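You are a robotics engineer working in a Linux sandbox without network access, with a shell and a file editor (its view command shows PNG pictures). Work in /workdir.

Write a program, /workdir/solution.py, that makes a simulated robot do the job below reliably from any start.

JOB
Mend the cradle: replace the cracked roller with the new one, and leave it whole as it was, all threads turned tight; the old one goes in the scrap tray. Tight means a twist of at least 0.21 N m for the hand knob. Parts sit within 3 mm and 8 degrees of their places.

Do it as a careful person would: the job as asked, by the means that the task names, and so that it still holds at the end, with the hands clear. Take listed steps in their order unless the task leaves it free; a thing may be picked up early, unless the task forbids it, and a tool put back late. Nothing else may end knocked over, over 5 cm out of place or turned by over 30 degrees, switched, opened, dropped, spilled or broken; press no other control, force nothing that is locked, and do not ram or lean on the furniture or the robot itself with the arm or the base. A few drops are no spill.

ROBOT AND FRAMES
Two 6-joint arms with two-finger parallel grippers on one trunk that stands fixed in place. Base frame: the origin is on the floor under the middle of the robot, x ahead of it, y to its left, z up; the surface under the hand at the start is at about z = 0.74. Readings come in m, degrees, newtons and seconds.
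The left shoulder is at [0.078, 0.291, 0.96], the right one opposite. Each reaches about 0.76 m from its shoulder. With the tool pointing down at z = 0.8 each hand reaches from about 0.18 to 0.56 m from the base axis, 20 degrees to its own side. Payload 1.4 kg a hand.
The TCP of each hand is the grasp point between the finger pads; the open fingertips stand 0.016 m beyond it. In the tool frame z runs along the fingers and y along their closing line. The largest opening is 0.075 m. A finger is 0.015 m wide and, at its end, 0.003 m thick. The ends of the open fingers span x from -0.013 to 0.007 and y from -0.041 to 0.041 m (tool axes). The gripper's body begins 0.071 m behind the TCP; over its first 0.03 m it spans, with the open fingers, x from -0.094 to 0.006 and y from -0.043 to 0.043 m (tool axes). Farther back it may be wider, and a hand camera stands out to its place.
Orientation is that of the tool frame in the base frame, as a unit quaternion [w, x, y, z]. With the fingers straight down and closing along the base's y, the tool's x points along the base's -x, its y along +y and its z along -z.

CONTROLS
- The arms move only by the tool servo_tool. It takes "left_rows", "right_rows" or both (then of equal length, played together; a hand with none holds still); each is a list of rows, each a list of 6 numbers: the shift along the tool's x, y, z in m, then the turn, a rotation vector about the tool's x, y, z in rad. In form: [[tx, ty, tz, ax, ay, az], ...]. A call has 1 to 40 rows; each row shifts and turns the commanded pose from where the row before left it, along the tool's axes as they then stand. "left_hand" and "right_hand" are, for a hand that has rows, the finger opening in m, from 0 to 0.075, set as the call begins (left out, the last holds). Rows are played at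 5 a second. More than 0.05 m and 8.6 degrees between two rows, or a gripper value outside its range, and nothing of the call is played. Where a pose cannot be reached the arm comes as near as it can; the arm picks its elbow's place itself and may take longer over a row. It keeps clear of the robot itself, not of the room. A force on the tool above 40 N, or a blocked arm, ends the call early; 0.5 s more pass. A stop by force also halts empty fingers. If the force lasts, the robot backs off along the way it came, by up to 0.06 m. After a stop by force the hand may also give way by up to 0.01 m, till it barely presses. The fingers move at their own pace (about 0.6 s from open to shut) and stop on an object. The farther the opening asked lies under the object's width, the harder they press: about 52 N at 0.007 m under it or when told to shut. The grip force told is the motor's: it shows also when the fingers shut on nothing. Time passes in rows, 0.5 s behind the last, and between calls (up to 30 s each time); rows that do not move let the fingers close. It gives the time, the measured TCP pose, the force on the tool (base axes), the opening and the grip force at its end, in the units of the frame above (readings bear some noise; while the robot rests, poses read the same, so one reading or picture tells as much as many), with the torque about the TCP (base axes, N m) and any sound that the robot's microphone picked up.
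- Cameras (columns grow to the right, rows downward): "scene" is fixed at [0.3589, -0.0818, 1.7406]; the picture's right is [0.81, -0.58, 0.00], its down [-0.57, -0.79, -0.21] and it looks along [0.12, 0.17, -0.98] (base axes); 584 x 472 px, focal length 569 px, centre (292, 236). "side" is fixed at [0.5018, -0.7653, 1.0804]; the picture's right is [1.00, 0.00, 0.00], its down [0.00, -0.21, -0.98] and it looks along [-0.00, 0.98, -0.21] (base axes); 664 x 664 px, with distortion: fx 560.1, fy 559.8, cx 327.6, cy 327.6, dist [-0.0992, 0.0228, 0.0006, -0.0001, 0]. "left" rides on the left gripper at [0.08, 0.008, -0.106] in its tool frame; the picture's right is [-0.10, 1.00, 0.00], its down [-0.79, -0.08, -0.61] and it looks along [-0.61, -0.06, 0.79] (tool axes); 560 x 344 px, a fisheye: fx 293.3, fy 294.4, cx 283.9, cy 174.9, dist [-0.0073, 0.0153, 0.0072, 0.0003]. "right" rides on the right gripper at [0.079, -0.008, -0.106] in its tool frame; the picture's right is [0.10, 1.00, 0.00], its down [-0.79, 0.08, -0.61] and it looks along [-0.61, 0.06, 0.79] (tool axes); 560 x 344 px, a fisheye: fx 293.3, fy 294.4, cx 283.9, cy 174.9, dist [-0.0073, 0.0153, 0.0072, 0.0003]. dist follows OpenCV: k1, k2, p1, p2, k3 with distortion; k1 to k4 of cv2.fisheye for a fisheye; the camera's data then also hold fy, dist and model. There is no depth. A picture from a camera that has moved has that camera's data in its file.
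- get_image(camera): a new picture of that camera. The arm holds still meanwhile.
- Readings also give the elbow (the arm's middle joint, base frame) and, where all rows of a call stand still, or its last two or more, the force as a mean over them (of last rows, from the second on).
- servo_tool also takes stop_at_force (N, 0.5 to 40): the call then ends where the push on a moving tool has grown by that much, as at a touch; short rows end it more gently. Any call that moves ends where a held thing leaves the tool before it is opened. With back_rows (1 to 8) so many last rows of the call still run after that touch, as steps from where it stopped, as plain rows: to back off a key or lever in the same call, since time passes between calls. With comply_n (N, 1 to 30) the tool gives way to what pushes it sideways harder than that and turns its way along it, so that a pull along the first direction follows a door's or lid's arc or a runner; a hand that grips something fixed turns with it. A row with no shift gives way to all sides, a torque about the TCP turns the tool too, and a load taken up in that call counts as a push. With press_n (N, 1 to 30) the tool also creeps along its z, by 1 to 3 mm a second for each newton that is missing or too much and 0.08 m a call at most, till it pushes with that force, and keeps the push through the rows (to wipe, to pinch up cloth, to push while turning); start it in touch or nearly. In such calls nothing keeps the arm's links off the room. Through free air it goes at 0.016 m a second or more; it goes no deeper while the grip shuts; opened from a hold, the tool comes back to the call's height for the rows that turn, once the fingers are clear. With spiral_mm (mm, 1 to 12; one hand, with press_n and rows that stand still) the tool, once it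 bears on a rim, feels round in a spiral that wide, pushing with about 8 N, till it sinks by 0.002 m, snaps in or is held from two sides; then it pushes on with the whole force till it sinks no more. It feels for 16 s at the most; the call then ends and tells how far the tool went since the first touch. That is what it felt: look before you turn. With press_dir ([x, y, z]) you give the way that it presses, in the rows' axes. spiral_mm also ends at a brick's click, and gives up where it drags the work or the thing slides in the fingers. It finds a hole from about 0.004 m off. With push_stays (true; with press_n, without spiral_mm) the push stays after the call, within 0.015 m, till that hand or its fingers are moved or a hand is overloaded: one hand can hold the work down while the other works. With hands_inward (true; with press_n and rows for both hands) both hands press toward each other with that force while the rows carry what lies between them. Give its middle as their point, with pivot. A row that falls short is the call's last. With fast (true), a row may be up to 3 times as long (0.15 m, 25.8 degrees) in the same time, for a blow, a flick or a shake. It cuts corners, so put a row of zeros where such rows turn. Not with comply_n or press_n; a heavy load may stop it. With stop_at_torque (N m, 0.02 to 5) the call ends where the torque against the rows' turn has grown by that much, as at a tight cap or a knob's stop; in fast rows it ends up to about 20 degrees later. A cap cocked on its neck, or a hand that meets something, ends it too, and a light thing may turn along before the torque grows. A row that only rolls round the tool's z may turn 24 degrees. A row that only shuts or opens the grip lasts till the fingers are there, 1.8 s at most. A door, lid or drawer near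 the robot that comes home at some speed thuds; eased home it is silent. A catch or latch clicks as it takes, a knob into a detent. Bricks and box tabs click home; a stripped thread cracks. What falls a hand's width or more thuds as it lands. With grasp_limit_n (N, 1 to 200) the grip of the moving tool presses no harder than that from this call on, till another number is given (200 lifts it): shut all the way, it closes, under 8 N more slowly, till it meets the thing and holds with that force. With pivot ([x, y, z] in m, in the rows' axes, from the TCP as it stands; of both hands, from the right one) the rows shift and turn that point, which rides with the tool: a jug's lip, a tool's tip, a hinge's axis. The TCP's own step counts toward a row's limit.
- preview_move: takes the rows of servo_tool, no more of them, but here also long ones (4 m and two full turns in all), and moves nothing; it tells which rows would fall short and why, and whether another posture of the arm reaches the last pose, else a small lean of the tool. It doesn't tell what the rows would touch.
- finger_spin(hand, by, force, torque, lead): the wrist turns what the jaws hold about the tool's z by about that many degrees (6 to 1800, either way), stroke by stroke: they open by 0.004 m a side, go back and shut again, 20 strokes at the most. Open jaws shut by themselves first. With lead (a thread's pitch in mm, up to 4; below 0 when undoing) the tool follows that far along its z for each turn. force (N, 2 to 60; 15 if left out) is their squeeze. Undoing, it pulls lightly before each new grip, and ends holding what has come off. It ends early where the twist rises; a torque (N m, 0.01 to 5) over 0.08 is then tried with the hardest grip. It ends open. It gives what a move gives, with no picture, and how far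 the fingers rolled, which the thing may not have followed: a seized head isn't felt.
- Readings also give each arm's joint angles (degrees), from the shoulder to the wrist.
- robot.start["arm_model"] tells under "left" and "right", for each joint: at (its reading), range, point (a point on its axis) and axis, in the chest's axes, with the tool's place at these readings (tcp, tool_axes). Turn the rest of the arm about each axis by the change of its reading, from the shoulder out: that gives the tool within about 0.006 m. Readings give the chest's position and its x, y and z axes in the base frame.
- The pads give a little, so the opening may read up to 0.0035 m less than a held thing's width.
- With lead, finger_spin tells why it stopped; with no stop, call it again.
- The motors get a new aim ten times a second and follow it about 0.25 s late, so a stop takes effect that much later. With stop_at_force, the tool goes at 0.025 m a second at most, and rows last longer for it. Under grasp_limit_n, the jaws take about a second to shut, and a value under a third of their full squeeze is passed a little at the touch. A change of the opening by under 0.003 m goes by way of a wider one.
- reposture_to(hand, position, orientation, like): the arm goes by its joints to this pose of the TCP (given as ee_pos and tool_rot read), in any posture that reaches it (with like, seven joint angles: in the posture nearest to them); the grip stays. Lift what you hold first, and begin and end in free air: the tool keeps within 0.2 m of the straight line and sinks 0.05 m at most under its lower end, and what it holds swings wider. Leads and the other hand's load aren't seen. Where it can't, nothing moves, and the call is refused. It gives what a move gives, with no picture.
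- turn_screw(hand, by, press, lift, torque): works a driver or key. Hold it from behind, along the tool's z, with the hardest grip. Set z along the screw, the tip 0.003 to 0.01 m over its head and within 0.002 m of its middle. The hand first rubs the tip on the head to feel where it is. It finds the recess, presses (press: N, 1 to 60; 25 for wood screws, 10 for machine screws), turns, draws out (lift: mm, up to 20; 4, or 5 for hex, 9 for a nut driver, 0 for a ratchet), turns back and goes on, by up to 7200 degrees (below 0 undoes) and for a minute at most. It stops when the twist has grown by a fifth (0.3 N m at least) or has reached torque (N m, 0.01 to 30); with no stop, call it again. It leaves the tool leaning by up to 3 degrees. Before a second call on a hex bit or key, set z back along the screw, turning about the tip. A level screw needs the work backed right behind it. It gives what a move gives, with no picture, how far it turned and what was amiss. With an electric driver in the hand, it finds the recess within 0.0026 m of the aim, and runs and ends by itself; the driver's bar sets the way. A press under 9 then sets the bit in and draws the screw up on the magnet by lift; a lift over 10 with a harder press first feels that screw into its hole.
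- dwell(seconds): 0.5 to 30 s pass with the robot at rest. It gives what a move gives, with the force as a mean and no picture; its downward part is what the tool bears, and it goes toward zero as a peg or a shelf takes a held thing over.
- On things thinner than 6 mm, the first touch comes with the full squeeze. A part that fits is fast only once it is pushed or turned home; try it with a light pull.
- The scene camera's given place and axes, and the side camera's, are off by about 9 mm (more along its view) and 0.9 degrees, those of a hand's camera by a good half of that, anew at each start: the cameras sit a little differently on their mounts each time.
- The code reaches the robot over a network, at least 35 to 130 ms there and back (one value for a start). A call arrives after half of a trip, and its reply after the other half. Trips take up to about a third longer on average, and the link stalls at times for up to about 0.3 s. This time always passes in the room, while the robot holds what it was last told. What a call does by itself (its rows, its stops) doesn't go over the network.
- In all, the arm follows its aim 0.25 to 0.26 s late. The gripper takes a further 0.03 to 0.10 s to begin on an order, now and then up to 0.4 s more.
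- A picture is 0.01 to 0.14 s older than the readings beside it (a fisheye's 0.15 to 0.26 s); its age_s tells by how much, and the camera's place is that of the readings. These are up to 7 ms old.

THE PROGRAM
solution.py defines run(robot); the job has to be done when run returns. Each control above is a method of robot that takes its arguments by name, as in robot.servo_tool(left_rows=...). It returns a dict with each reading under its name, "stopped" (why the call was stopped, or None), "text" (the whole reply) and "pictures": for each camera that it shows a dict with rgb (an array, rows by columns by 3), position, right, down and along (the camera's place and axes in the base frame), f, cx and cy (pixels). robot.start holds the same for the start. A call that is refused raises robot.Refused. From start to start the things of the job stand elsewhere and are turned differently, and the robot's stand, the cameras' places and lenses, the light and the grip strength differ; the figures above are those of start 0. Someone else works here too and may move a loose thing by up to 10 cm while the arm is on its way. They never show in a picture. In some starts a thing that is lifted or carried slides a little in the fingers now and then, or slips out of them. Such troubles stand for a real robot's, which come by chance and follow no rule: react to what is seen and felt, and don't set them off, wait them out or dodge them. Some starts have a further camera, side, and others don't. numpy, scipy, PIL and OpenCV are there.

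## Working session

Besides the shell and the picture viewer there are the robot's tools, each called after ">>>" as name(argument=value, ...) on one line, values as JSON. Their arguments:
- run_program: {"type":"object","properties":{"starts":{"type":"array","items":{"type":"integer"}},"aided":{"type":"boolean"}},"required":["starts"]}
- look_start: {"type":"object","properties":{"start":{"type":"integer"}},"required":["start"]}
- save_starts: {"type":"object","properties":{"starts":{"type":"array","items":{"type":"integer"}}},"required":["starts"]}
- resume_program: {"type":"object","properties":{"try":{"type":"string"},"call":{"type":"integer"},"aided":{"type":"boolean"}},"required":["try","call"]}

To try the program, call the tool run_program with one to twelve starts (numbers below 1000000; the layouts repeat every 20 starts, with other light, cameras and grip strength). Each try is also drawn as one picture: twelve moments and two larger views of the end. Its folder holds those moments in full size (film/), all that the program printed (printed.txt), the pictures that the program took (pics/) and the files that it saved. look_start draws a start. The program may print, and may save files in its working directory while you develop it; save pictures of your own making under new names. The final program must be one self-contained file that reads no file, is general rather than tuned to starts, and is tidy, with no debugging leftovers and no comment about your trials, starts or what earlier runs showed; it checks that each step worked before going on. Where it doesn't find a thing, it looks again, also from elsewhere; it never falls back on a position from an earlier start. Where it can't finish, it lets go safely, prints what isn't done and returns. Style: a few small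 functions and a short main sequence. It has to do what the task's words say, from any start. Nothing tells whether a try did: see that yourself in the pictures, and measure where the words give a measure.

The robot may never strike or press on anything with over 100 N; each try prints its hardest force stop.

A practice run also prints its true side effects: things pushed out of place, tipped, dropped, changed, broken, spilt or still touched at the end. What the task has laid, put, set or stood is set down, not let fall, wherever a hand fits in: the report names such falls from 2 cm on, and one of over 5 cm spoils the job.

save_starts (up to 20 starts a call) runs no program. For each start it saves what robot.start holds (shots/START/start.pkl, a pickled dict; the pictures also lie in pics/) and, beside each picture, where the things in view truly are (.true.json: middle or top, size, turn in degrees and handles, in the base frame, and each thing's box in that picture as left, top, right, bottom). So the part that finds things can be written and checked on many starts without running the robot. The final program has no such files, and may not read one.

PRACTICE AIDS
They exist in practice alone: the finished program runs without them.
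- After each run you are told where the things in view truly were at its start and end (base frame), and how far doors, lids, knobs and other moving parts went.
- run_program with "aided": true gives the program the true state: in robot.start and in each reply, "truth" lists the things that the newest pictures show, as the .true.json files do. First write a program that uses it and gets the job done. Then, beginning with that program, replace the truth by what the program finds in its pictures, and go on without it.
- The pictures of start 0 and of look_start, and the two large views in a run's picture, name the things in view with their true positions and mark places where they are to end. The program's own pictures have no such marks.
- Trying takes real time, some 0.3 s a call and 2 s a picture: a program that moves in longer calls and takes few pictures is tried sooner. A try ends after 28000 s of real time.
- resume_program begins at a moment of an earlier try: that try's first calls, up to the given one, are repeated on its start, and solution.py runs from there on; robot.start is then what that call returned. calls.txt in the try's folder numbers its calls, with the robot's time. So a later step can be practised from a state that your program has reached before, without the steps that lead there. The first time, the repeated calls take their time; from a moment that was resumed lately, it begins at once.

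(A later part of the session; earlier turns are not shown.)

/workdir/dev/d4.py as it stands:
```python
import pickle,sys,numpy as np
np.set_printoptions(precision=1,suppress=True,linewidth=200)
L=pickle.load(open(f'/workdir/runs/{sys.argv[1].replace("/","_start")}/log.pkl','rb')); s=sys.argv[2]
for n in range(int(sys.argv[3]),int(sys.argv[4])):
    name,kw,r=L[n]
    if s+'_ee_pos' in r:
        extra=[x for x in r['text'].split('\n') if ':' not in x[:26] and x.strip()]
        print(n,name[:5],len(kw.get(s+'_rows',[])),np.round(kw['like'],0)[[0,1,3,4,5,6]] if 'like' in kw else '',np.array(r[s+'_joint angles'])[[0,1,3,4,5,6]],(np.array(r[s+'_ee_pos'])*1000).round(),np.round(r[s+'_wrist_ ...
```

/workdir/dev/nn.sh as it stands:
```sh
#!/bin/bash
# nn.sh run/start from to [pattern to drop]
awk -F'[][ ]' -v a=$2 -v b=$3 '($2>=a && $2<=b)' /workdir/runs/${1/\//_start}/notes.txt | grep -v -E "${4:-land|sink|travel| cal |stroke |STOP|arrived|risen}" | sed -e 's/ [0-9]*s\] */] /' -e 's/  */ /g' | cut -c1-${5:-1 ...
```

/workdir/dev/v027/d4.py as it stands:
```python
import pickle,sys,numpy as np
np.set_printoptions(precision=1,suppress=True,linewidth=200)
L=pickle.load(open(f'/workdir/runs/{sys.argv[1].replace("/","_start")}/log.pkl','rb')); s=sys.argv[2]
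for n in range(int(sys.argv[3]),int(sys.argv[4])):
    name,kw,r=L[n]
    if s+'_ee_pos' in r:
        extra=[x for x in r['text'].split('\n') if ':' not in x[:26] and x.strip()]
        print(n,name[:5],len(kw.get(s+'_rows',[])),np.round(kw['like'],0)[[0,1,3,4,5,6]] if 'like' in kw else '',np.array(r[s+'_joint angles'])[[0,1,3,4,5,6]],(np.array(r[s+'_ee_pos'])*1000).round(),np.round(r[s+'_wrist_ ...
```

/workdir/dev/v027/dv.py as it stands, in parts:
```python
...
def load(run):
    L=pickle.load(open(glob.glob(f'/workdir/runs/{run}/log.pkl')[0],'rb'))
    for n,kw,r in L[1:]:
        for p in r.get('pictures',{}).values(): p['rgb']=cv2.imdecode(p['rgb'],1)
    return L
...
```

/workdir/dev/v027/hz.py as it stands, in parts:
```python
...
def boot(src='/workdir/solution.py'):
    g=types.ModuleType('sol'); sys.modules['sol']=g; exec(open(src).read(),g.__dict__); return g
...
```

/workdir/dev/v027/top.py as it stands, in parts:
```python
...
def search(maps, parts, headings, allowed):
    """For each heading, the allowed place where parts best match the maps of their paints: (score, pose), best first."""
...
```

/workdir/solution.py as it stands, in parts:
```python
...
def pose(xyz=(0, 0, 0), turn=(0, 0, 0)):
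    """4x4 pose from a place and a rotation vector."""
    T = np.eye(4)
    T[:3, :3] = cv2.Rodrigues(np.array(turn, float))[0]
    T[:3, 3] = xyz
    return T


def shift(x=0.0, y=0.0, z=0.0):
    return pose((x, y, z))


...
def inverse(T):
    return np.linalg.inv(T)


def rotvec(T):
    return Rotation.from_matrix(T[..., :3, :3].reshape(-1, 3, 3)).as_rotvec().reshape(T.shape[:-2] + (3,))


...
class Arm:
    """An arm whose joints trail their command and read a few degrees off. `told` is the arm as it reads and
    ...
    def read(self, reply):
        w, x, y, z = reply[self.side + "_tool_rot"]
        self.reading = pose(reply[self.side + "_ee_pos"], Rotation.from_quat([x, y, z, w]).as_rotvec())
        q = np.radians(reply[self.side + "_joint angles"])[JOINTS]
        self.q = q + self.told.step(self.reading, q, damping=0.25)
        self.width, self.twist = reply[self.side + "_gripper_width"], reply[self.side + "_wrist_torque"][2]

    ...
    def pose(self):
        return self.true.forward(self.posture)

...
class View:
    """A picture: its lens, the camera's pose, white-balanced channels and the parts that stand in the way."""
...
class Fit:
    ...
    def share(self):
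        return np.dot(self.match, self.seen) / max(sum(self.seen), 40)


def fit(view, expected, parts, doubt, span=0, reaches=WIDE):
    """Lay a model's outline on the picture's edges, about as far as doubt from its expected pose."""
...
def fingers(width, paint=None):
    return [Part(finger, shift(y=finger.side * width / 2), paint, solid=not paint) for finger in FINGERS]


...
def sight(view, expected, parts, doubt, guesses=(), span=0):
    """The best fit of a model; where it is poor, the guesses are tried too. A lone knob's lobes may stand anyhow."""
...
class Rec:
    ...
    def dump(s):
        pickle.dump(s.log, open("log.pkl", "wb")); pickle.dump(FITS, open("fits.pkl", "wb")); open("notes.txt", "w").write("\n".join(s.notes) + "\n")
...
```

```bash
cd /workdir/dev && cat hz.py; cat > n1.py <<'E'
# mounts of all runs
from hz import *
import numpy as np,os,glob,pickle,cv2,re,sys
os.chdir('/tmp')
g=boot('/workdir/solution.py')
np.set_printoptions(precision=1,suppress=True,linewidth=200)
out={}
for d in sorted(glob.glob('/workdir/runs/02[3-9]_start*')+glob.glob('/workdir/runs/01[89]_start*')+glob.glob('/workdir/runs/02[0-2]_start*')):
    if not os.path.exists(d+'/log.pkl'): continue
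    L=pickle.load(open(d+'/log.pkl','rb'))
    for line in open(d+'/notes.txt'):
        m=re.match(r'\[(\d+) \d+s\] calib (\w+) (\d) ([\d.]+)',line)
        if m:
            n,side=int(m[1]),m[2]
            idx=[i for i in range(1,n+1) if L[i][0]=='get_image' and L[i][1]['camera']==side][-6:]
            out[d.split('/')[-1],side]=dict(start={k:v for k,v in L[0][2].items() if k!='pictures'},p0={k:v for k,v in L[0][2]['pictures'][side].items() if k!='rgb'},shots=[L[i][2] for i in idx],before=[L[i-1][2] for i in idx],worst=float(m[4]))
    del L
pickle.dump(out,open('/workdir/dev/cal.pkl','wb')); print(len(out))
E
python n1.py; ls -la cal.pkl
```

```text
# harness: source of a build, replayed on a run's log
import pickle,sys,types
class Stop(BaseException): pass
def boot(src='/workdir/solution.py'):
    g=types.ModuleType('sol'); sys.modules['sol']=g; exec(open(src).read(),g.__dict__); return g
def replay(g,run,upto=10**6):
    class Rb:
        start=None; Refused=KeyError
        def __getattr__(s,n):
            def f(**k): raise Stop
            return f
    g.REPLAY=(run,upto); R=g.REC=g.Rec(Rb()); g.say=R.say; g.FITS.clear()
    try: g.job(R)
    except Stop: pass
    except g.Trouble as t: print('trouble',t)
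    return R
def lenient(g):
    """replay that rides over small divergences"""
    ga=g.Rec.__getattr__
    def get(s,name):
        call=ga(s,name)
        def f(**kw):
            if s.n+1<len(s.old) and s.old[s.n+1][0]!=name:
                if name=='servo_tool' or name=='reposture_to': return s.last
                while s.n+1<len(s.old) and s.old[s.n+1][0]!=name: ga(s,s.old[s.n+1][0])()
            return call(**kw)
        return f
    g.Rec.__getattr__=get
158
-rw-r--r-- 1 agent agent 241026453 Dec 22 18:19 cal.pkl
```

```bash
cd /workdir/dev && cat > n2.py <<'E'
from hz import *
import numpy as np,os,pickle,cv2,sys
g=boot('/workdir/solution.py'); np.set_printoptions(precision=1,suppress=True,linewidth=200)
C=pickle.load(open('cal.pkl','rb')); R=[]
seen=set()
for (run,side),c in C.items():
    key=(run.split('_')[1],side)
    if key in seen: continue
    seen.add(key)
    st=dict(c['start']); st['pictures']={side:{**c['p0'],'rgb':np.full((20,20,3),200,np.uint8)}}
    class Rb: start=st
    arm=g.Arm(Rb,side); arm.read(c['shots'][-1]) if side+'_tool_rot' in c['shots'][-1] else arm.read(c['before'][-1])
    shots=[{**r['pictures'][side],'rgb':cv2.imdecode(r['pictures'][side]['rgb'],1)} for r in c['shots']]
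    view=g.View({**shots[-1],'rgb':np.max([s['rgb'] for s in shots],axis=0)})
    f=g.fit(view,arm.reading,g.fingers(arm.width,'dark'),(0.005,0.005,0.005,.35,.35,.35),span=18)
    d=g.inverse(arm.reading)@f.pose
    v=np.r_[d[:3,3]*1000,np.degrees(g.rotvec(d))]; R.append(v)
    if f.share()<0.85 or c['worst']>3.4 or '111' in run or np.linalg.norm(v[:3])>7: print(run,side,'%.2f'%f.share(),np.round(f.match,2)*100,f.seen,v,c['worst'],arm.width)
R=np.array(R); print(len(R),R.mean(0),R.std(0))
E
python n2.py
```

```text
019_start1 right 1.00 [100. 100.] [54, 54] [-1.4  2.2 -6.5 -0.5  0.   0.2] 2.2 0.0748
019_start12 left 1.00 [100. 100.] [54, 54] [-0.5  1.6 -9.   0.1 -0.3 -0.1] 4.0 0.075
019_start13 right 1.00 [100. 100.] [54, 54] [  7.2   5.6 -14.6  -0.6  -0.    0.2] 1.4 0.0749
019_start17 left 1.00 [100. 100.] [54, 54] [ 6.3  2.3 -2.9  0.2  0.1 -0.1] 2.1 0.0749
019_start2 left 1.00 [100. 100.] [54, 54] [ 1.7  0.   1.4  0.1 -0.1 -0.2] 4.2 0.0749
019_start3 left 1.00 [100. 100.] [54, 54] [-5.9  2.3  6.2  0.3 -0.2 -0.2] 2.8 0.0751
019_start8 left 1.00 [100. 100.] [54, 54] [ 0.2 -6.9 -2.3  0.9 -0.1 -0.4] 2.0 0.0749
019_start8 right 1.00 [100. 100.] [54, 54] [ 7.1  5.3 -0.  -0.1  0.2  0. ] 1.5 0.0752
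019_start9 left 1.00 [100. 100.] [54, 54] [ 8.5  0.8 -3.   0.4  0.4 -0.3] 2.3 0.075
020_start0 left 1.00 [100. 100.] [54, 54] [-4.8 -0.7  5.3  0.4  0.1 -0.2] 3.1 0.0748
020_start0 right 1.00 [100. 100.] [54, 54] [ 4.6  3.3 -7.2 -0.7 -0.1  0.3] 2.2 0.0748
020_start15 right 1.00 [100. 100.] [54, 54] [ 2.5  7.8 -6.7 -0.4  0.3  0.1] 3.1 0.0752
020_start4 left 1.00 [100. 100.] [54, 54] [-8.7 -0.7  3.9  0.4 -0.2 -0.1] 2.0 0.0748
020_start5 left 0.97 [ 94. 100.] [54, 54] [-7.6 -6.   4.3  0.2 -0.3  0. ] 1.7 0.0751
020_start6 right 1.00 [100. 100.] [54, 54] [10.4  3.9 -5.  -0.2  0.2  0.1] 1.5 0.0752
021_start10 right 1.00 [100. 100.] [54, 54] [-8.9  6.4  4.3 -0.5 -0.1  0.3] 1.6 0.075
021_start18 left 1.00 [100. 100.] [54, 54] [-0.7  3.7  8.4 -0.1 -0.   0. ] 2.3 0.075
021_start18 right 1.00 [100. 100.] [54, 54] [-0.   6.2 -4.6 -0.2  0.   0. ] 3.0 0.0751
021_start19 right 1.00 [100. 100.] [54, 54] [ 0.2  0.6 -8.6 -0.5 -0.3  0.2] 2.8 0.0745
022_start23 right 1.00 [100. 100.] [54, 54] [-2.5 -5.5  3.7  0.2  0.2 -0.1] 2.2 0.0749
022_start26 right 1.00 [100. 100.] [54, 54] [ 6.  -2.1 -9.7  0.5  0.3 -0.3] 1.5 0.0751
022_start29 right 1.00 [100. 100.] [54, 54] [-0.4 -2.5 -6.8 -0.6 -0.3  0.3] 2.3 0.075
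022_start30 right 1.00 [100. 100.] [54, 54] [ 7.9 -3.2 -7.9  0.   0.1  0. ] 1.6 0.075
023_start20 right 1.00 [100. 100.] [54, 54] [ 3.9 -4.2 -4.9  0.1  0.1  0. ] 2.1 0.0749
023_start22 left 1.00 [100. 100.] [54, 54] [ 6.2  1.8 -9.3  0.2  0.4 -0.1] 2.2 0.0751
023_start22 right 0.99 [ 98. 100.] [54, 54] [-9.2 -0.3  5.5 -0.4 -0.3  0.3] 3.3 0.0749
023_start25 right 1.00 [100. 100.] [54, 54] [ 6.5 -3.5  1.3  0.2  0.4 -0.2] 2.8 0.0753
023_start31 left 1.00 [100. 100.] [54, 54] [ 2.1  4.8  5.2  0.1  0.3 -0.2] 2.2 0.0751
023_start32 right 1.00 [100. 100.] [54, 54] [ 2.  -1.3 -8.4 -0.5 -0.1  0.4] 1.9 0.0751
023_start34 left 1.00 [100. 100.] [54, 54] [ 4.4  2.7 -6.7 -0.  -0.1 -0.1] 1.1 0.0747
023_start38 left 1.00 [100. 100.] [54, 54] [ -3.8 -10.4   1.    0.3  -0.   -0.1] 3.4 0.0748
023_start38 right 1.00 [100. 100.] [54, 54] [-2.4 -0.5 11.4  0.1  0.  -0. ] 2.8 0.075
023_start43 left 1.00 [100. 100.] [54, 54] [-1.1  1.4  8.4  0.3 -0.1 -0.1] 4.3 0.0749
023_start43 right 1.00 [100. 100.] [54, 54] [ 5.5 -3.7 -5.   0.   0.1 -0. ] 1.3 0.075
026_start202 left 1.00 [100. 100.] [54, 54] [-5.7  6.1  2.5 -0.2 -0.1  0.2] 2.9 0.075
026_start202 right 1.00 [100. 100.] [54, 54] [ 1.1 -1.3 -9.9 -0.4  0.   0.3] 2.1 0.0752
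026_start216 right 1.00 [100. 100.] [54, 54] [ 6.9  2.  -4.3 -0.1  0.   0. ] 2.3 0.075
026_start46 right 1.00 [100. 100.] [54, 54] [ 3.5 -0.9 -7.1 -0.4  0.2  0.3] 1.7 0.0751
027_start242 left 1.00 [100. 100.] [54, 54] [ 7.2  3.8 -7.1  0.1  0.  -0.1] 3.3 0.0748
027_start242 right 1.00 [100. 100.] [54, 54] [ 2.  -1.9 -8.7 -0.5  0.3  0.4] 3.0 0.0749
028_start100 right 1.00 [100. 100.] [54, 54] [ 7.2  3.  -6.  -0.4  0.2  0.1] 2.0 0.075
028_start102 left 1.00 [100. 100.] [54, 54] [ 5.   4.3 -2.6  0.2  0.2 -0. ] 2.6 0.0747
028_start103 left 1.00 [100. 100.] [54, 54] [-1.  -5.3  4.3  0.4 -0.  -0.1] 3.6 0.075
028_start103 right 1.00 [100. 100.] [54, 54] [ 6.3 -4.9 -1.8  0.1 -0.1 -0.1] 2.5 0.0752
028_start106 right 0.99 [100.  98.] [54, 54] [-7.  10.6 -3.4 -0.6 -0.2  0.2] 2.0 0.075
028_start109 left 1.00 [100. 100.] [54, 54] [ 0.5  2.2 -7.   0.6  0.2 -0.3] 1.6 0.0749
028_start112 left 1.00 [100. 100.] [54, 54] [ 7.8  4.5 -4.  -0.2  0.2  0.2] 2.5 0.0752
028_start114 right 1.00 [100. 100.] [54, 54] [ 1.6 -2.6 -6.2 -0.1 -0.   0.1] 3.5 0.0753
028_start115 right 1.00 [100. 100.] [54, 54] [ 0.8 -9.2 -3.5  0.1 -0.1  0. ] 1.4 0.075
028_start117 left 1.00 [100. 100.] [54, 54] [ 4.7 -5.5  1.3  0.4  0.1 -0.1] 1.8 0.0751
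028_start117 right 1.00 [100. 100.] [54, 54] [-3.  -8.9  2.1  0.2  0.   0.2] 2.5 0.0748
028_start118 right 1.00 [100. 100.] [54, 54] [-6.6 -2.4  5.  -0.6 -0.2  0.2] 2.2 0.0747
029_start104 left 0.99 [ 98. 100.] [54, 54] [-4.  -6.1 -1.9  0.1 -0.1  0.1] 2.3 0.0751
029_start104 right 1.00 [100. 100.] [54, 54] [ 7.5  5.4 -4.  -0.1  0.2 -0.1] 2.5 0.075
029_start107 right 1.00 [100. 100.] [54, 54] [ 4.7 -4.6 -5.8  0.2 -0.2 -0.1] 1.5 0.0751
029_start108 left 1.00 [100. 100.] [54, 54] [-6.6 -2.7  1.9  0.1  0.1  0. ] 2.3 0.075
029_start108 right 1.00 [100. 100.] [54, 54] [  4.8  -3.1 -10.4  -0.3   0.2   0.2] 2.0 0.0751
029_start111 left 0.50 [100.   0.] [54, 54] [ 3.5  0.5 -2.8 -0.2  0.2  0.1] 5.6 0.075
029_start111 right 1.00 [100. 100.] [54, 54] [  6.9  -6.8 -11.8   0.3   0.1  -0.1] 2.4 0.075
029_start119 right 1.00 [100. 100.] [54, 54] [ 4.9  3.6 -5.2  0.3  0.  -0.2] 2.6 0.0749
114 [ 1.1 -0.3 -1.2  0.   0.   0. ] [4.2 3.7 4.8 0.4 0.2 0.2]
```

```bash
cd /workdir/dev && cat > n3.py <<'E'
from hz import *
import numpy as np,os,pickle,cv2,sys
g=boot('/workdir/solution.py'); np.set_printoptions(precision=1,suppress=True,linewidth=200)
C=pickle.load(open('cal.pkl','rb')); rng=np.random.default_rng(0)
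seen=set(); bad=[0,0]; n=0
doubt=(0.005,0.005,0.005,.35,.35,.35)
G=[g.shift(*0.01*s*a) for a in np.eye(3) for s in (1,-1)]
for (run,side),c in list(C.items())[::-1]:
    key=(run.split('_')[1],side)
    if key in seen: continue
    seen.add(key)
    st=dict(c['start']); st['pictures']={side:{**c['p0'],'rgb':np.full((20,20,3),200,np.uint8)}}
    class Rb: start=st
    arm=g.Arm(Rb,side); arm.read(c['shots'][-1]) if side+'_tool_rot' in c['shots'][-1] else arm.read(c['before'][-1])
    shots=[{**r['pictures'][side],'rgb':cv2.imdecode(r['pictures'][side]['rgb'],1)} for r in c['shots']]
    view=g.View({**shots[-1],'rgb':np.max([s['rgb'] for s in shots],axis=0)})
    parts=g.fingers(arm.width,'dark')
    f=g.sight(view,arm.reading,parts,doubt,G,span=18)
    d=g.inverse(arm.reading)@f.pose
    if '111' in run: print(run,side,f.share(),d[:3,3]*1000)
    for k in range(5):
        e=f.pose@g.shift(*rng.normal(0,[.006,.005,.007])); n+=1
        for i,ff in enumerate((g.fit(view,e,parts,doubt,span=18),g.sight(view,e,parts,doubt,G,span=18))):
            m=np.linalg.norm((ff.pose-f.pose)[:3,3])*1000
            if m>2:
                bad[i]+=1
                if i: print(run,side,i,'%.2f'%ff.share(),m,(g.inverse(f.pose)@e)[:3,3]*1000)
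print(n,bad)
E
time python n3.py
```

```text
029_start111 right 1.0 [  6.9  -6.8 -11.8]
029_start111 left 1.0 [  9.3  -1.9 -13. ]
570 [17, 0]
real	0m23.090s
user	0m22.601s
sys	0m0.288s
```

```bash
cd /workdir/dev && ./nn.sh 029/113 880 1480 "land|sink|travel|STOP|arrived|risen|stroke |look |hand hand|find " 230; cat bench.py
```

```text
[890] above [-0.57 -1.09 18.22 0.29 -0.01 -0.09] true [-1.7 0.9 18. ] yaw 15 tilt 0
[893] down [2.31 0.65 5.58] true [-2. -1.9 13. ] yaw 15 tilt 0
[894] turned true [0.3 0. 7. ] yaw -13 tilt 0
[901] pull 7.6
[903] pull 13.5
[906] pull 24.8
[923] above [-4.08 -4.3 17.71 -0.03 0.06 -0.05] true [-1.1 6.6 18. ] yaw 15 tilt 1
[926] down [-0.93 -2.18 5.21] true [-2.2 3.1 13. ] yaw 15 tilt 0
[927] turned true [ 1.8 -6.5 13. ] yaw -13 tilt 1
[932] pull 7.1
[937] pull 15.1
[941] pull 25.0
[958] above [ 1.16 0.62 17.97 0.36 -0.06 -0.09] true [-1.9 -0.5 18. ] yaw 15 tilt 1
[961] down [3.93 1.76 5.48] true [-2.2 -3.3 13. ] yaw 15 tilt 0
[962] turned true [0.3 0. 9. ] yaw -13 tilt 0
[971] pull 9.3
[975] pull 16.2
[980] pull 27.8
[993] above [-1.82 -1.64 19.45 -0.07 -0.15 -0.17] true [-0.2 2.2 20. ] yaw 15 tilt 1
[996] down [0.54 0.02 5.47] true [-1.1 0.2 13. ] yaw 15 tilt 1
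[997] turned true [ 1.8 -6.5 13. ] yaw -13 tilt 2
[1004] pull 7.4
[1007] pull 16.8
[1010] pull 25.6
[1010] TROUBLE a hand knob does not go onto its stud
[1010] STEP start_thread
[1012] plan put the hand knob aside 2.7
[1025] laid hand knob dz -1.7 | truth-me [ 3. -0.] yaw -68 foot 0.740 tilt 0
[1032] plan turn the hand knob 5.9
[1032] strokes right 45 15.0 75.0
[1032] plan reach the hand knob 1.8
[1032] take hand knob right [-0. -6.36 18.45] tool z [ 0.71 0.01 -0.71] | truth-me [6. 3.] yaw 21 foot 0.740 tilt 0
[1042] width 0.0288 | truth-me [4. 1.] yaw 21 foot 0.740 tilt 0
[1048] lifted | truth-me [4. 0.] yaw 21 foot 0.774 tilt 0
[1064] above [-0.54 -0.9 17.67 -0.03 0.02 -0.26] true [-0.3 0.8 18. ] yaw 15 tilt 1
[1068] down [-1.24 1.19 -0.43] true [-0.4 -0.6 7. ] yaw 15 tilt 0
[1069] turned true [-0.4 -0.6 7. ] yaw -13 tilt 0
[1074] pull -0.3
[1078] STEP tighten
[1078] plan turn the hand knob 6.1
[1078] strokes right 45 15.0 75.0
[1083] on stud 0.86
[1088] on stud 0.88
[1322] tight 1838.0 [ 0.06 0.08 0.08 0.09 0.04 0.07 0.06 0.37 0.4 -0.08 0.14 0.58] 0.08 true [-0.4 -0.6 1. ] yaw -37 tilt 0
[1325] STEP tighten
[1325] plan turn the hand knob 0.0
[1325] strokes left 0 -125.0 55.0
[1329] sync0 [-3.3 -2.9 -0.5 0.55 0.76 0.9 ]
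[1334] on stud 0.54
[1338] on stud 0.67
[1472] tight 2150.0 [0.05 0.05 0.09 0.06 0.05 0.1 0.07 0.04 0.13 0.34 0.4 0.5 ] 0.07 true [-0.3 -0. 0. ] yaw -6 tilt 0
[1475] STEP look_over

# ------------------------------------------------------------------ the bench: what lies where

class Bench:
    """The arms and the things. Poses are in the frame of the scene camera, to which the arms are calibrated."""

    def __init__(self, robot):
        self.robot = robot
        self.arms, self.hands = [Arm(robot, side) for side in ("left", "right")], []
        self.cradle = Thing("cradle", [Part(WALLS, np.eye(4), "any")] + [Part(PIN, shift(x)) for x in STUDS], 0,
                            (0.004, 0.004, 0.002, 0.5, 0.5, 1.5))
        self.tray, self.old, self.new = scrap_tray(), roller("cracked roller", "brown"), roller("new roller", "green")
        self.sound = [roller("roller", "green") for _ in SLOTS[1:]]
        self.frame, self.knobs = keeper_frame(), [hand_knob() for _ in STUDS]
        self.things = [self.cradle, self.tray, self.old, self.new, *self.sound, self.frame, *self.knobs]
        self.assemble(0)
        self.trunk, self.leaflet, self.lost = Part(SLAB, shift(z=0.85)), [], []
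        self.bare, self.unseen, self.kept, self.tray_first = np.zeros(GRID.shape[:2], bool), None, False, None

    def assemble(self, slot):
        """Set each part's seat in the cradle, with the cracked roller in this slot."""
        rollers = self.sound[:slot] + [self.old] + self.sound[slot:]
        self.seats = {self.frame: shift(z=RIM), **{knob: shift(x, 0, DECK) for knob, x in zip(self.knobs, STUDS)},
                      **{thing: shift(x, 0, AXLE) for thing, x in zip(rollers, SLOTS)}}
        for thing, seat in self.seats.items():
            thing.at, thing.holder = seat, self.cradle
        self.seats[self.new] = self.seats[self.old]

    def seat(self, thing):
        return self.cradle.pose @ self.seats[thing]

    def fitted(self, thing):
        """Note that a thing has gone into its seat or, a knob, onto the start of its thread."""
        thing.at, thing.holder = shift(z=THREAD * (thing in self.knobs)) @ self.seats[thing], self.cradle

    def held(self, holder):
        return [thing for thing in self.things if thing.holder is holder]

    def nearest(self, place):
        return sorted(self.hands, key=lambda arm: np.linalg.norm(place[:3, 3] - arm.true.points[0]))

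    def model(self, thing):
        """A thing's parts with those of all that it holds. Of the shut cradle's own edges only the window's are clear."""
        parts = thing.parts + [part for other in self.held(thing) for part in placed(other.at, other.parts)]
        if self.frame.holder is not thing:
            return parts
        return [replace(part, paint=None) if part.paint == "any" else part for part in parts] + [
            Part(WINDOW, self.frame.at, "light", (0.0005, 0.0005, 0, 0, 0, 0.3), solid=False)]

    def solids(self, but=()):
        """The parts of all that has been found and that no hand holds, where they are."""
        return [part for thing in self.held(None) if thing.at is not None for other in [thing, *self.held(thing)]
                if thing not in but and other not in but for part in placed(other.pose, other.parts)]

    def clearance(self, arm, q, points):
        """How far points that ride with the tool stay from obstacles, in each posture. The robot goes by its
        readings when it keeps clear of itself."""
        return np.minimum(distance(self.solids() + self.leaflet + [self.trunk], apply(arm.true.forward(q), points)),
                          distance(BODY, apply(arm.told.forward(q), points)))

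    def levels(self, thing):
        """Where a lost thing may lie: its height, the cells for its middle, and the cells that show nothing else like it."""
        unknown = ~grown(under(self.solids(self.lost + [self.frame, self.tray] + [self.old] * (thing is self.tray))), 0.006)
        yield thing.height, unknown, unknown
        if thing.fallen and self.cradle not in self.lost:
            alike = [part for part in self.solids(self.lost) if part.paint == thing.parts[0].paint != "any"]
            yield RIM + 0.005, under(placed(self.cradle.at, self.cradle.parts)), ~under(alike)

    def find(self, view, thing, radius):
        """Search a picture for a lost thing, within a radius of where it was last."""
        near, headings, matches = True, np.arange(0, 180, 6), []
        if thing.at is not None:
            near, headings = around(thing.at, radius), heading(thing.at[:, 0]) + headings - 90
        elif thing is self.cradle:
            self.assemble(max(range(3), key=lambda slot: self.assemble(slot) or spot(view, self.model(thing), headings)[0][0]))
        for height, allowed, unknown in self.levels(thing):
            model = placed(shift(z=height), self.model(thing))
            discount = (thing in self.knobs) * (0.35 if height > 0 or radius > 0.1 else -0.12)  # many a dark spot is like a knob
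            for score, place in spot(view, model, headings[:1] if thing in self.knobs else headings, near & allowed, unknown)[:4]:
                if score > 0.15:
                    found = fit(view, place, model, (0.006, 0.006, 0, 0, 0, 4), reaches=(6, 4, 3, 2, 2))
                    matches.append((score + found.share() - discount, found.pose @ shift(z=height)))
        if thing is self.frame and thing.fallen and radius > 0.1:
            found = sight_aslant(view, thing)
            matches.append((2 * found.share() - 0.45, found.pose))
            shot(view, found)  #D
        score, place = max(matches, key=lambda match: match[0], default=(0, None))
        say("   find", thing.name, radius, "%.2f" % score, *([] if place is None else ["z %.0f" % (place[2, 3] * 1000 - 740), versus(self, thing, place)]))  #D
        if score > 0.95:
            thing.at = place
            self.lost.remove(thing)

    def survey(self):
        """Find all loose things: from above, with the arms out of the way, and what is hidden there from the hands."""
        for arm in self.arms:
            park(self, arm)
        view = View(picture(self.robot, "scene"))
        lost = self.lost = self.held(None)
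        self.trunk.at = max((fit(view, shift(x, 0, 0.85), [Part(SLAB, np.eye(4), "dark")], (0.01, 0, 0, 0, 0, 1))
                             for x in (0, -0.015, 0.015)), key=lambda found: found.share() - 10 * abs(found.pose[0, 3])).pose
        view.hiding = self.leaflet + placed(shift(x=0.008), [self.trunk])
        for radius, thing in product((0.03, 0.4), self.held(None)):
            if thing in lost:
                self.find(view, thing, radius)
        standing = under(self.solids(lost + self.things[2:]))
        self.bare |= bare_table(view, grown(standing, 0.06) & ~grown(standing, 0.02))
        if standing.any() and not self.leaflet:
            self.leaflet = find_leaflet(view, self.bare, grown(under(self.solids(lost)), 0.025))
            view.hiding += self.leaflet
        self.unseen = grown(np.isnan(from_above(view, view.channels["light"], TABLE)), 0.025)
        if self.frame.fallen and self.frame not in lost:    # how it leans shows only from close by
            lost.append(self.frame)
        for thing in self.held(None):
            seek(self, thing)
            if thing.at is None:
                self.need(thing)
            if thing not in lost + [self.frame] and not thing.on_table:
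                inspect(self, thing)

    def need(self, thing):
        if thing in self.lost:
            raise Trouble(f"the {thing.name} is nowhere to be seen")

    def look(self, arm, thing=None, span=15):
        """Correct, by the arm's camera, the pose of what its hand holds and that of a thing in view."""
        view = hand_view(arm, hand_picture(arm), arm.pose)
        hand = view.hiding
        for load in self.held(arm):
            view.hiding = hand + self.solids()
            track(view, arm, load)
            hand = hand + placed(load.pose, load.parts)
        if thing:
            whole = thing.holder or thing
            view.hiding = hand + self.solids(but=[whole])
            expected = whole.at if whole in self.seats else upright(whole.at, whole.at[2, 3])
            found = sight(view, expected, self.model(whole), whole.doubt, whole.guesses, span)
            say("   look", whole.name, "%.2f" % found.share(), sum(found.seen), err(found.pose, whole.at))  #D
            shot(view, found)  #D
            if found.share() < 0.45:
                raise Trouble(f"the {whole.name} is not where it was")
            whole.at = found.pose
        if thing in self.knobs and thing.holder and thing.at[2, 3] > DECK + PITCH:
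            view.hiding = hand + self.solids(but=[thing])
            say("   on stud %.2f" % sight(view, thing.pose, KNOB, (0.002, 0.002, 0.002, 0, 0, 0)).share())  #D
            if sight(view, thing.pose, KNOB, (0.002, 0.002, 0.002, 0, 0, 0)).share() < 0.3:
                thing.lose()
                raise Trouble("a hand knob has fallen off its stud")
```

```bash
cd /workdir/dev && ./nn.sh 029/113 1255 1325 "XXX" 170; python d4.py 029/113 right 1296 1326 | cut -c1-130; grep -h " tight " /workdir/runs/02[6-9]_*/notes.txt | cut -c1-170 | awk '{print $4}' | sort -n | tr '\n' ' '
```

```text
[1256] stroke 60 now 15 lag 1.4 twist 0.06 0.0306 true [-0.4 -0.6 3. ] yaw 61 tilt 0 | truth-me [7. 1.] yaw -1 foot 0.740 tilt 0
[1261] land [ 1. 0.56 3.4 0.2 -0.32 0.02] q3 41
[1263] stroke 60 now 15 lag 1.1 twist 0.08 0.0304 true [-0.4 -0.6 2. ] yaw 0 tilt 0 | truth-me [7. 1.] yaw -1 foot 0.740 tilt 0
[1269] land [ 0.02 -0.34 -0.82 -0.1 -0.14 -0.1 ] q3 41
[1271] stroke 60 now 15 lag 1.7 twist 0.03 0.029 true [-0.4 -0.6 2. ] yaw -59 tilt 0 | truth-me [7. 1.] yaw -1 foot 0.740 tilt 0
[1276] land [-1.48 -0.78 -3.42 -0.17 0.73 0.19] q3 40
[1278] stroke 60 now 15 lag 1.0 twist 0.13 0.03 true [-0.4 -0.6 2. ] yaw 66 tilt 0 | truth-me [7. 1.] yaw -1 foot 0.740 tilt 0
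[1283] land [ 0.69 0.68 2.08 0.1 -0.17 -0.02] q3 41
[1285] stroke 60 now 15 lag 1.5 twist 0.08 0.0306 true [-0.4 -0.6 2. ] yaw 7 tilt 0 | truth-me [7. 1.] yaw -1 foot 0.740 tilt 0
[1290] land [ 1.07 0.94 1.44 0.08 -0.26 0.03] q3 40
[1292] stroke 60 now 15 lag 1.5 twist 0.06 0.0294 true [-0.4 -0.6 2. ] yaw -55 tilt 0 | truth-me [7. 1.] yaw -1 foot 0.740 tilt 0
[1297] land [ 0.34 0.51 1.77 0.05 -0.31 0.11] q3 41
[1299] stroke 18 now 57 lag 0.6 twist 0.08 0.0298 true [-0.4 -0.6 2. ] yaw -72 tilt 0 | truth-me [7. 1.] yaw -1 foot 0.740 tilt 0
[1300] stroke 18 now 39 lag 1.0 twist 0.08 0.0298 true [-0.4 -0.6 1. ] yaw -90 tilt 0 | truth-me [7. 1.] yaw -1 foot 0.740 tilt 0
[1301] stroke 18 now 21 lag 0.4 twist 0.09 0.0298 true [-0.4 -0.6 1. ] yaw 72 tilt 0 | truth-me [7. 1.] yaw -1 foot 0.740 tilt 0
[1302] stroke 6 now 15 lag 0.9 twist 0.04 0.0298 true [-0.4 -0.6 1. ] yaw 66 tilt 0 | truth-me [7. 1.] yaw -1 foot 0.740 tilt 0
[1308] land [-0.16 -0.88 -1.9 -0.28 0.19 -0.13] q3 41
[1310] stroke 18 now 57 lag 0.4 twist 0.07 0.031 true [-0.4 -0.6 1. ] yaw 48 tilt 0 | truth-me [7. 1.] yaw -1 foot 0.740 tilt 0
[1311] stroke 18 now 39 lag 1.2 twist 0.06 0.031 true [-0.4 -0.6 1. ] yaw 31 tilt 0 | truth-me [7. 1.] yaw -1 foot 0.740 tilt 0
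[1312] stroke 18 now 21 lag 2.2 twist 0.37 0.031 true [-0.4 -0.6 1. ] yaw 14 tilt 0 | truth-me [7. 1.] yaw -1 foot 0.740 tilt 0
[1313] stroke 4 now 17 lag 2.3 twist 0.40 0.031 true [-0.4 -0.6 1. ] yaw 10 tilt 0 | truth-me [7. 1.] yaw -1 foot 0.740 tilt 0
[1318] land [-1.74 -0.5 -3.41 -0.18 0.45 -0.01] q3 41
[1320] stroke 4 now 71 lag -1.0 twist -0.08 0.0303 true [-0.4 -0.6 1. ] yaw 3 tilt 0 | truth-me [7. 1.] yaw -1 foot 0.740 tilt 0
[1321] stroke 18 now 53 lag 0.5 twist 0.14 0.029 true [-0.4 -0.6 1. ] yaw -21 tilt 0 | truth-me [7. 1.] yaw -1 foot 0.740 tilt 0
[1322] stroke 18 now 35 lag 2.6 twist 0.58 0.029 true [-0.4 -0.6 1. ] yaw -37 tilt 0 | truth-me [7. 1.] yaw -1 foot 0.740 tilt 0
[1322] tight 1838.0 [ 0.06 0.08 0.08 0.09 0.04 0.07 0.06 0.37 0.4 -0.08 0.14 0.58] 0.08 true [-0.4 -0.6 1. ] yaw -37 tilt 0
[1325] STEP tighten
[1325] plan turn the hand knob 0.0
[1325] strokes left 0 -125.0 55.0
1296 dwell 0  [ 19.   68.2  38.8  46.6  54.7 -44.6] [595. -41. 826.] [-7. -2.  0.]  
1297 servo 7  [ 19.4  68.7  41.1  44.1  54.7 -44.1] [591. -38. 811.] [-0. -0.  2.]  right joints allow a turn about the tool's z o
1298 servo 2  [ 19.4  69.1  40.4  44.7  54.6 -43.9] [591. -37. 811.] [-4. -3.  5.]  right joints allow a turn about the tool's z o
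1299 servo 9  [ 21.4  58.2  63.1  23.2  65.6 -25.3] [588. -37. 810.] [ 6.  2. -1.]  right joints allow a turn about the tool's z o
1300 servo 4  [24.2 54.2 71.9 13.4 79.2 -9.3] [588. -37. 809.] [ 6.  2. -1.]  right joints allow a turn about the tool's z of: [13
1301 servo 4  [27.5 53.7 73.2 11.9 94.6  6.2] [587. -36. 807.] [-4. -2.  0.]  right joints allow a turn about the tool's z of: [11
1302 servo 2  [28.5 54.3 72.  13.3 99.2 10.9] [587. -35. 808.] [-4. -3.  1.]  right joints allow a turn about the tool's z of: [10
1303 servo 2  [ 28.7  54.3  71.9  13.4 100.3  11.8] [587. -36. 808.] [-3. -2.  1.]  right joints allow a turn about the tool's z o
1304 servo 17  [ 19.   68.9  36.8  46.8  54.9 -44.1] [600. -40. 830.] [-4. -0.  1.]  right joints allow a turn about the tool's z 
1305 dwell 0  [ 19.   69.   36.6  47.4  54.7 -44.5] [599. -40. 830.] [-2. -0.  1.]  
1306 dwell 0  [ 18.9  69.   36.6  47.4  54.7 -44.5] [599. -40. 830.] [-3. -0.  1.]  
1307 dwell 0  [ 18.9  69.   36.6  47.4  54.7 -44.5] [599. -40. 830.] [-2. -1.  0.]  
1308 servo 10  [ 19.4  69.2  40.7  44.5  54.9 -44. ] [591. -39. 808.] [-1. -1.  1.]  right joints allow a turn about the tool's z 
1309 servo 2  [ 19.4  69.2  40.7  44.6  54.9 -43.7] [590. -38. 807.] [-1. -2.  4.]  right joints allow a turn about the tool's z o
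1310 servo 9  [ 21.4  58.5  63.3  23.1  65.7 -25.1] [587. -38. 806.] [ 7.  2. -3.]  right joints allow a turn about the tool's z o
1311 servo 4  [24.1 54.6 71.9 13.5 79.  -9.5] [587. -37. 805.] [ 6.  1. -2.]  right joints allow a turn about the tool's z of: [13
1312 servo 4  [27.1 53.9 73.5 11.7 92.9  4.9] [586. -36. 804.] [-3. -3. -0.]  right joints allow a turn about the tool's z of: [11
1313 servo 2  [27.9 54.1 73.1 12.1 96.3  8.1] [586. -36. 804.] [-4. -2. -0.]  right joints allow a turn about the tool's z of: [11
1314 servo 2  [28.3 54.1 72.7 12.8 98.3  9.9] [586. -35. 805.] [-4. -3.  1.]  right joints allow a turn about the tool's z of: [11
1315 servo 17  [ 19.1  68.1  39.3  45.8  54.7 -44.4] [596. -40. 826.] [-8. -1.  1.]  right joints allow a turn about the tool's z 
1316 dwell 0  [ 19.   68.1  39.3  46.3  54.5 -44.9] [594. -40. 825.] [-6. -2.  1.]  
1317 dwell 0  [ 19.   68.1  39.3  46.3  54.5 -44.9] [594. -40. 825.] [-7. -1.  0.]  
1318 servo 7  [ 19.4  69.1  41.4  44.2  54.7 -44. ] [589. -38. 806.] [-0. -1.  1.]  right joints allow a turn about the tool's z o
1319 servo 2  [ 19.3  69.2  41.3  43.8  54.8 -42.2] [590. -38. 806.] [ 0. -1.  2.]  right joints allow a turn about the tool's z o
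1320 servo 4  [ 19.5  65.7  48.2  37.9  56.4 -38.1] [589. -39. 807.] [ 8.  2. -2.]  right joints allow a turn about the tool's z o
1321 servo 6  [ 21.6  57.2  66.2  20.4  67.7 -21.2] [586. -40. 805.] [ 9.  2. -2.]  right joints allow a turn about the tool's z o
1322 servo 4  [24.5 54.  73.  13.  81.  -7.3] [584. -39. 804.] [ 6. -1. -2.]  right joints allow a turn about the tool's z of: [12
1323 servo 1  [24.5 54.  73.  13.1 81.3 -7. ] [584. -39. 804.] [ 4.  2. -1.]  right joints allow a turn about the tool's z of: [12
1324 servo 2  [24.5 54.2 72.8 13.2 81.3 -7. ] [584. -40. 803.] [ 0.  0. -0.]  right joints allow a turn about the tool's z of: [12
1325 servo 4  [23.5 45.5 81.6 12.3 80.6 -8.1] [567. -56. 835.] [ 4.  2. -1.]  right joints allow a turn about the tool's z of: [13
1838.0 2074.0 2078.0 2078.0 2082.0 2082.0 2082.0 2086.0 2088.0 2088.0 2088.0 2088.0 2092.0 2092.0 2096.0 2096.0 2096.0 2100.0 2100.0 2104.0 2106.0 2108.0 2110.0 2114.0 2122.0 2122.0 2124.0 2124.0 2124.0 2124.0 2132.0 2132.0 2138.0 2142.0 2150.0 2150.0 2154.0 2154.0 2154.0 2154.0 
```

```bash
cd /workdir/dev && cat > n4.py <<'E'
import glob,re
for f in sorted(glob.glob('/workdir/runs/02[6-9]_*/notes.txt')):
    rows=[]; tilt=None
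    for l in open(f):
        m=re.search(r'strokes (\w+) (\d+)',l)
        if m: tilt=m[2]; rows=[]
        m=re.search(r'land \[(.*?)\]',l)
        if m and rows: 
            if rows[-1].startswith('|'): rows.pop()
            rows.append('|z%+.0f'%float(m[1].split()[2]))
        m=re.search(r'stroke (\d+) now (-?\d+) lag (\S+) twist (\S+) \S+ true \[(.*?)\] yaw (-?\d+)',l)
        if m: rows.append('%s:%s@%s'%(m[1],m[4].replace('0.','.'),m[6]))
        m=re.search(r' tight (\d+)',l)
        if m:
            z=[r for r in rows if r.startswith('|')][-1]
            print(f.split('/')[-2].replace('_start','/'),'t'+tilt,m[1],z,' '.join(rows[-7:]))
E
python n4.py
```

```text
028/102 t0 2108 |z-0 18:.06@-79 18:.20@83 4:.22@79 4:.29@76 4:.32@72 4:.40@69 4:.46@65
028/102 t35 2124 |z+0 18:.08@-82 18:.09@80 18:.07@62 18:.26@45 4:.30@41 4:.34@37 4:.45@33
028/103 t35 2154 |z+2 18:.13@77 18:.14@59 6:.15@53 |z+2 18:.09@35 18:.19@17 18:.49@1
028/103 t0 2096 |z+1 18:.06@-39 18:.08@-57 18:.05@-75 18:.11@87 18:.30@70 4:.33@67 4:.42@63
028/105 t25 2124 |z-1 18:.10@-16 18:.10@-34 18:.08@-52 18:.29@-69 4:.37@-73 4:.39@-77 4:.46@-80
028/105 t0 2078 |z-1 18:.06@-38 18:.07@-56 18:.08@-75 18:.09@88 18:.30@71 4:.35@68 4:.45@64
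028/112 t35 2154 |z-2 18:.07@27 18:.07@9 6:.06@2 |z-2 18:.06@-16 18:.18@-34 18:.46@-51
028/112 t0 2114 |z-1 18:.03@-55 18:.06@-74 18:.05@88 18:.07@70 18:.29@54 4:.31@50 4:.41@46
028/114 t0 2096 |z+0 18:.02@-41 18:.07@-60 18:.06@-78 18:.08@84 18:.23@68 4:.34@64 4:.43@61
028/114 t0 2074 |z+0 |z+0 18:.08@35 18:.05@17 18:.07@-1 18:.12@-18 18:.40@-35 4:.53@-38
028/115 t5 2088 |z-1 |z-1 18:.07@4 18:.10@-13 18:.06@-31 18:.02@-49 18:.14@-68 18:.42@-83
028/115 t0 2100 |z+0 18:.06@-35 18:.06@-53 18:.04@-71 18:.26@-88 4:.31@88 4:.36@85 4:.45@81
028/116 t0 2122 |z-1 18:.06@89 18:.06@70 18:.23@54 4:.28@50 4:.35@46 4:.39@43 4:.47@39
028/116 t5 2092 |z-0 18:.06@-16 18:.03@-34 18:.05@-52 18:.06@-70 18:.14@-89 18:.38@76 4:.46@72
028/117 t30 2124 |z+3 18:.05@-10 18:.07@-28 18:.08@-46 18:.25@-64 4:.29@-68 4:.36@-72 4:.42@-75
028/117 t0 2082 |z-1 18:.06@-38 18:.04@-56 18:.06@-74 18:.26@89 4:.28@86 4:.36@82 4:.46@78
028/118 t10 2110 |z+0 18:.07@-3 18:.08@-21 18:.07@-39 18:.07@-58 18:.05@-75 18:.17@87 18:.44@70
028/118 t10 2086 |z+2 18:.05@-48 18:.07@-66 18:.20@-83 4:.24@-87 4:.33@-90 4:.40@86 4:.44@83
029/100 t40 2150 |z-0 18:.16@28 18:.26@11 4:.28@6 4:.25@2 4:.29@-2 4:.31@-6 4:.57@-9
029/100 t0 2092 |z+0 18:.06@-24 18:.03@-42 18:.05@-60 18:.07@-78 18:.10@84 18:.35@67 4:.46@64
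029/101 t35 2132 |z+0 18:.09@70 18:.20@53 4:.25@49 4:.32@45 4:.40@41 4:.41@37 4:.52@34
029/101 t0 2124 |z-0 18:.07@-25 18:.05@-43 18:.04@-61 18:.03@-79 18:.07@83 18:.17@65 18:.41@49
029/104 t25 2142 |z+3 18:.07@-87 18:.08@75 18:.04@56 18:.18@39 4:.27@36 4:.34@32 4:.42@28
029/104 t0 2088 |z+0 |z+0 18:.09@-41 18:.09@-60 18:.08@-77 18:.10@84 18:.16@67 18:.48@51
029/106 t0 2082 |z+1 18:.08@-49 18:.06@-67 18:.12@-85 18:.28@78 4:.35@75 4:.39@71 4:.47@67
029/106 t0 2104 |z-0 18:.05@-55 18:.04@-73 18:.18@-90 4:.22@86 4:.26@82 4:.39@79 4:.47@75
029/107 t5 2100 |z+2 18:.07@0 18:.07@-18 18:.07@-36 18:.20@-53 4:.28@-57 4:.29@-61 4:.43@-65
029/107 t0 2078 |z+2 18:.11@-13 18:.09@-30 18:.06@-49 18:.09@-66 18:.23@-83 4:.35@-87 4:.44@89
029/108 t35 2154 |z-4 18:.22@46 4:.27@42 4:.37@38 4:.40@34 4:.22@33 4:.09@33 18:.73@19
029/108 t0 2132 |z+1 18:.06@86 18:.06@67 18:.07@49 18:.08@32 18:.33@15 4:.37@11 4:.43@8
029/109 t40 2154 |z+3 18:.07@-90 18:.07@72 6:.08@66 |z+3 18:.11@49 18:.18@31 18:.48@14
029/109 t0 2088 |z+1 |z+1 18:.07@-31 18:.04@-49 18:.06@-67 18:.07@-85 18:.10@78 18:.40@61
029/110 t0 2122 |z+0 18:.03@-86 18:.04@76 18:.16@59 4:.21@55 4:.29@52 4:.37@48 4:.42@44
029/110 t0 2106 |z+0 18:.06@-18 18:.07@-36 18:.05@-54 18:.07@-73 18:.07@-90 18:.11@72 18:.40@56
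029/113 t45 1838 |z-3 18:.06@31 18:.37@14 4:.40@10 |z-3 4:-.08@3 18:.14@-21 18:.58@-37
029/113 t0 2150 |z+1 18:.10@72 18:.07@54 18:.04@36 18:.13@19 18:.34@2 4:.40@-2 4:.50@-6
029/119 t0 2088 |z-1 |z-1 18:.04@41 18:.08@23 18:.12@5 18:.04@-12 18:.15@-30 18:.40@-47
029/119 t0 2082 |z+0 18:.02@-26 18:.07@-43 18:.09@-61 18:.32@-78 4:.37@-81 4:.40@-85 4:.52@-88
029/137 t30 2138 |z+3 18:.06@-73 18:.05@89 18:.05@71 18:.12@53 18:.28@36 4:.35@32 4:.43@28
029/137 t0 2096 |z+0 18:.04@-38 18:.03@-55 18:.05@-74 18:.07@89 18:.29@72 4:.38@69 4:.48@66
```

```bash
cd /workdir/dev && grep -h " tight " /workdir/runs/0[12]*_*/notes.txt | sed -e 's/.*\] \([0-9.]*\) true.*/\1/' | sort -n | cut -c1-5 | uniq -c | tr '\n' ';'; echo; cat > n5.py <<'E'
import glob,re,numpy as np
Z={}
for f in sorted(glob.glob('/workdir/runs/02[3-9]_*/notes.txt')):
    last=None; tilt=None; step=''
    for l in open(f):
        m=re.search(r'STEP (\w+)',l)
        if m: step=m[1]
        m=re.search(r'strokes (\w+) (\d+)',l)
        if m: tilt=int(m[2])
        m=re.search(r'land \[(.*?)\]',l)
        if m: last=float(m[1].split()[2])
        if ' stroke ' in l and last is not None:
            Z.setdefault((step,tilt//15*15),[]).append(last); last=None
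for k in sorted(Z): z=np.array(Z[k]); print(k,len(z),np.percentile(z,[0,2,16,50,84,98,100]).round(1))
E
python n5.py; grep -c " tight " /workdir/runs/0[12]*_*/notes.txt | awk -F: '{s+=$2} END {print s}';  grep " tight " /workdir/runs/0[12]*_*/notes.txt | awk '$4<2050' | cut -c1-200
```

```text
      1 0.055;     32 0.06;      2 0.065;     32 0.07;      1 0.075;     20 0.08;      7 0.09;      1 0.095;      2 0.1;
('tighten', 0) 468 [-4.  -2.7 -0.9  0.2  1.2  2.4  3.7]
('tighten', 15) 54 [-3.4 -3.2 -1.7  0.2  1.6  3.8  4. ]
('tighten', 30) 380 [-4.7 -3.7 -2.   0.1  2.2  3.9  4.9]
('tighten', 45) 31 [-3.4 -3.4 -2.3  0.1  1.5  3.3  3.4]
('unscrew', 0) 766 [-3.6 -2.5 -1.1  0.   1.   2.5  4.7]
('unscrew', 15) 55 [-4.  -3.5 -1.3  0.3  2.2  4.5  5. ]
('unscrew', 30) 605 [-8.7 -4.2 -2.2 -0.   2.3  4.1  6. ]
('unscrew', 45) 37 [-3.1 -2.8 -0.9  0.2  1.4  2.   2.2]
98
/workdir/runs/021_start15/notes.txt:[759 1346s]    tight 1974.0 [0.03 0.08 0.06 0.05 0.09 0.09 0.09 0.06 0.23 0.21 0.31 0.45] 0.06 true [ 0.3 -0.2  0. ] yaw 9 tilt 0
/workdir/runs/029_start113/notes.txt:[1322 2222s]    tight 1838.0 [ 0.06  0.08  0.08  0.09  0.04  0.07  0.06  0.37  0.4  -0.08  0.14  0.58] 0.08 true [-0.4 -0.6  1. ] yaw -37 tilt 0
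```

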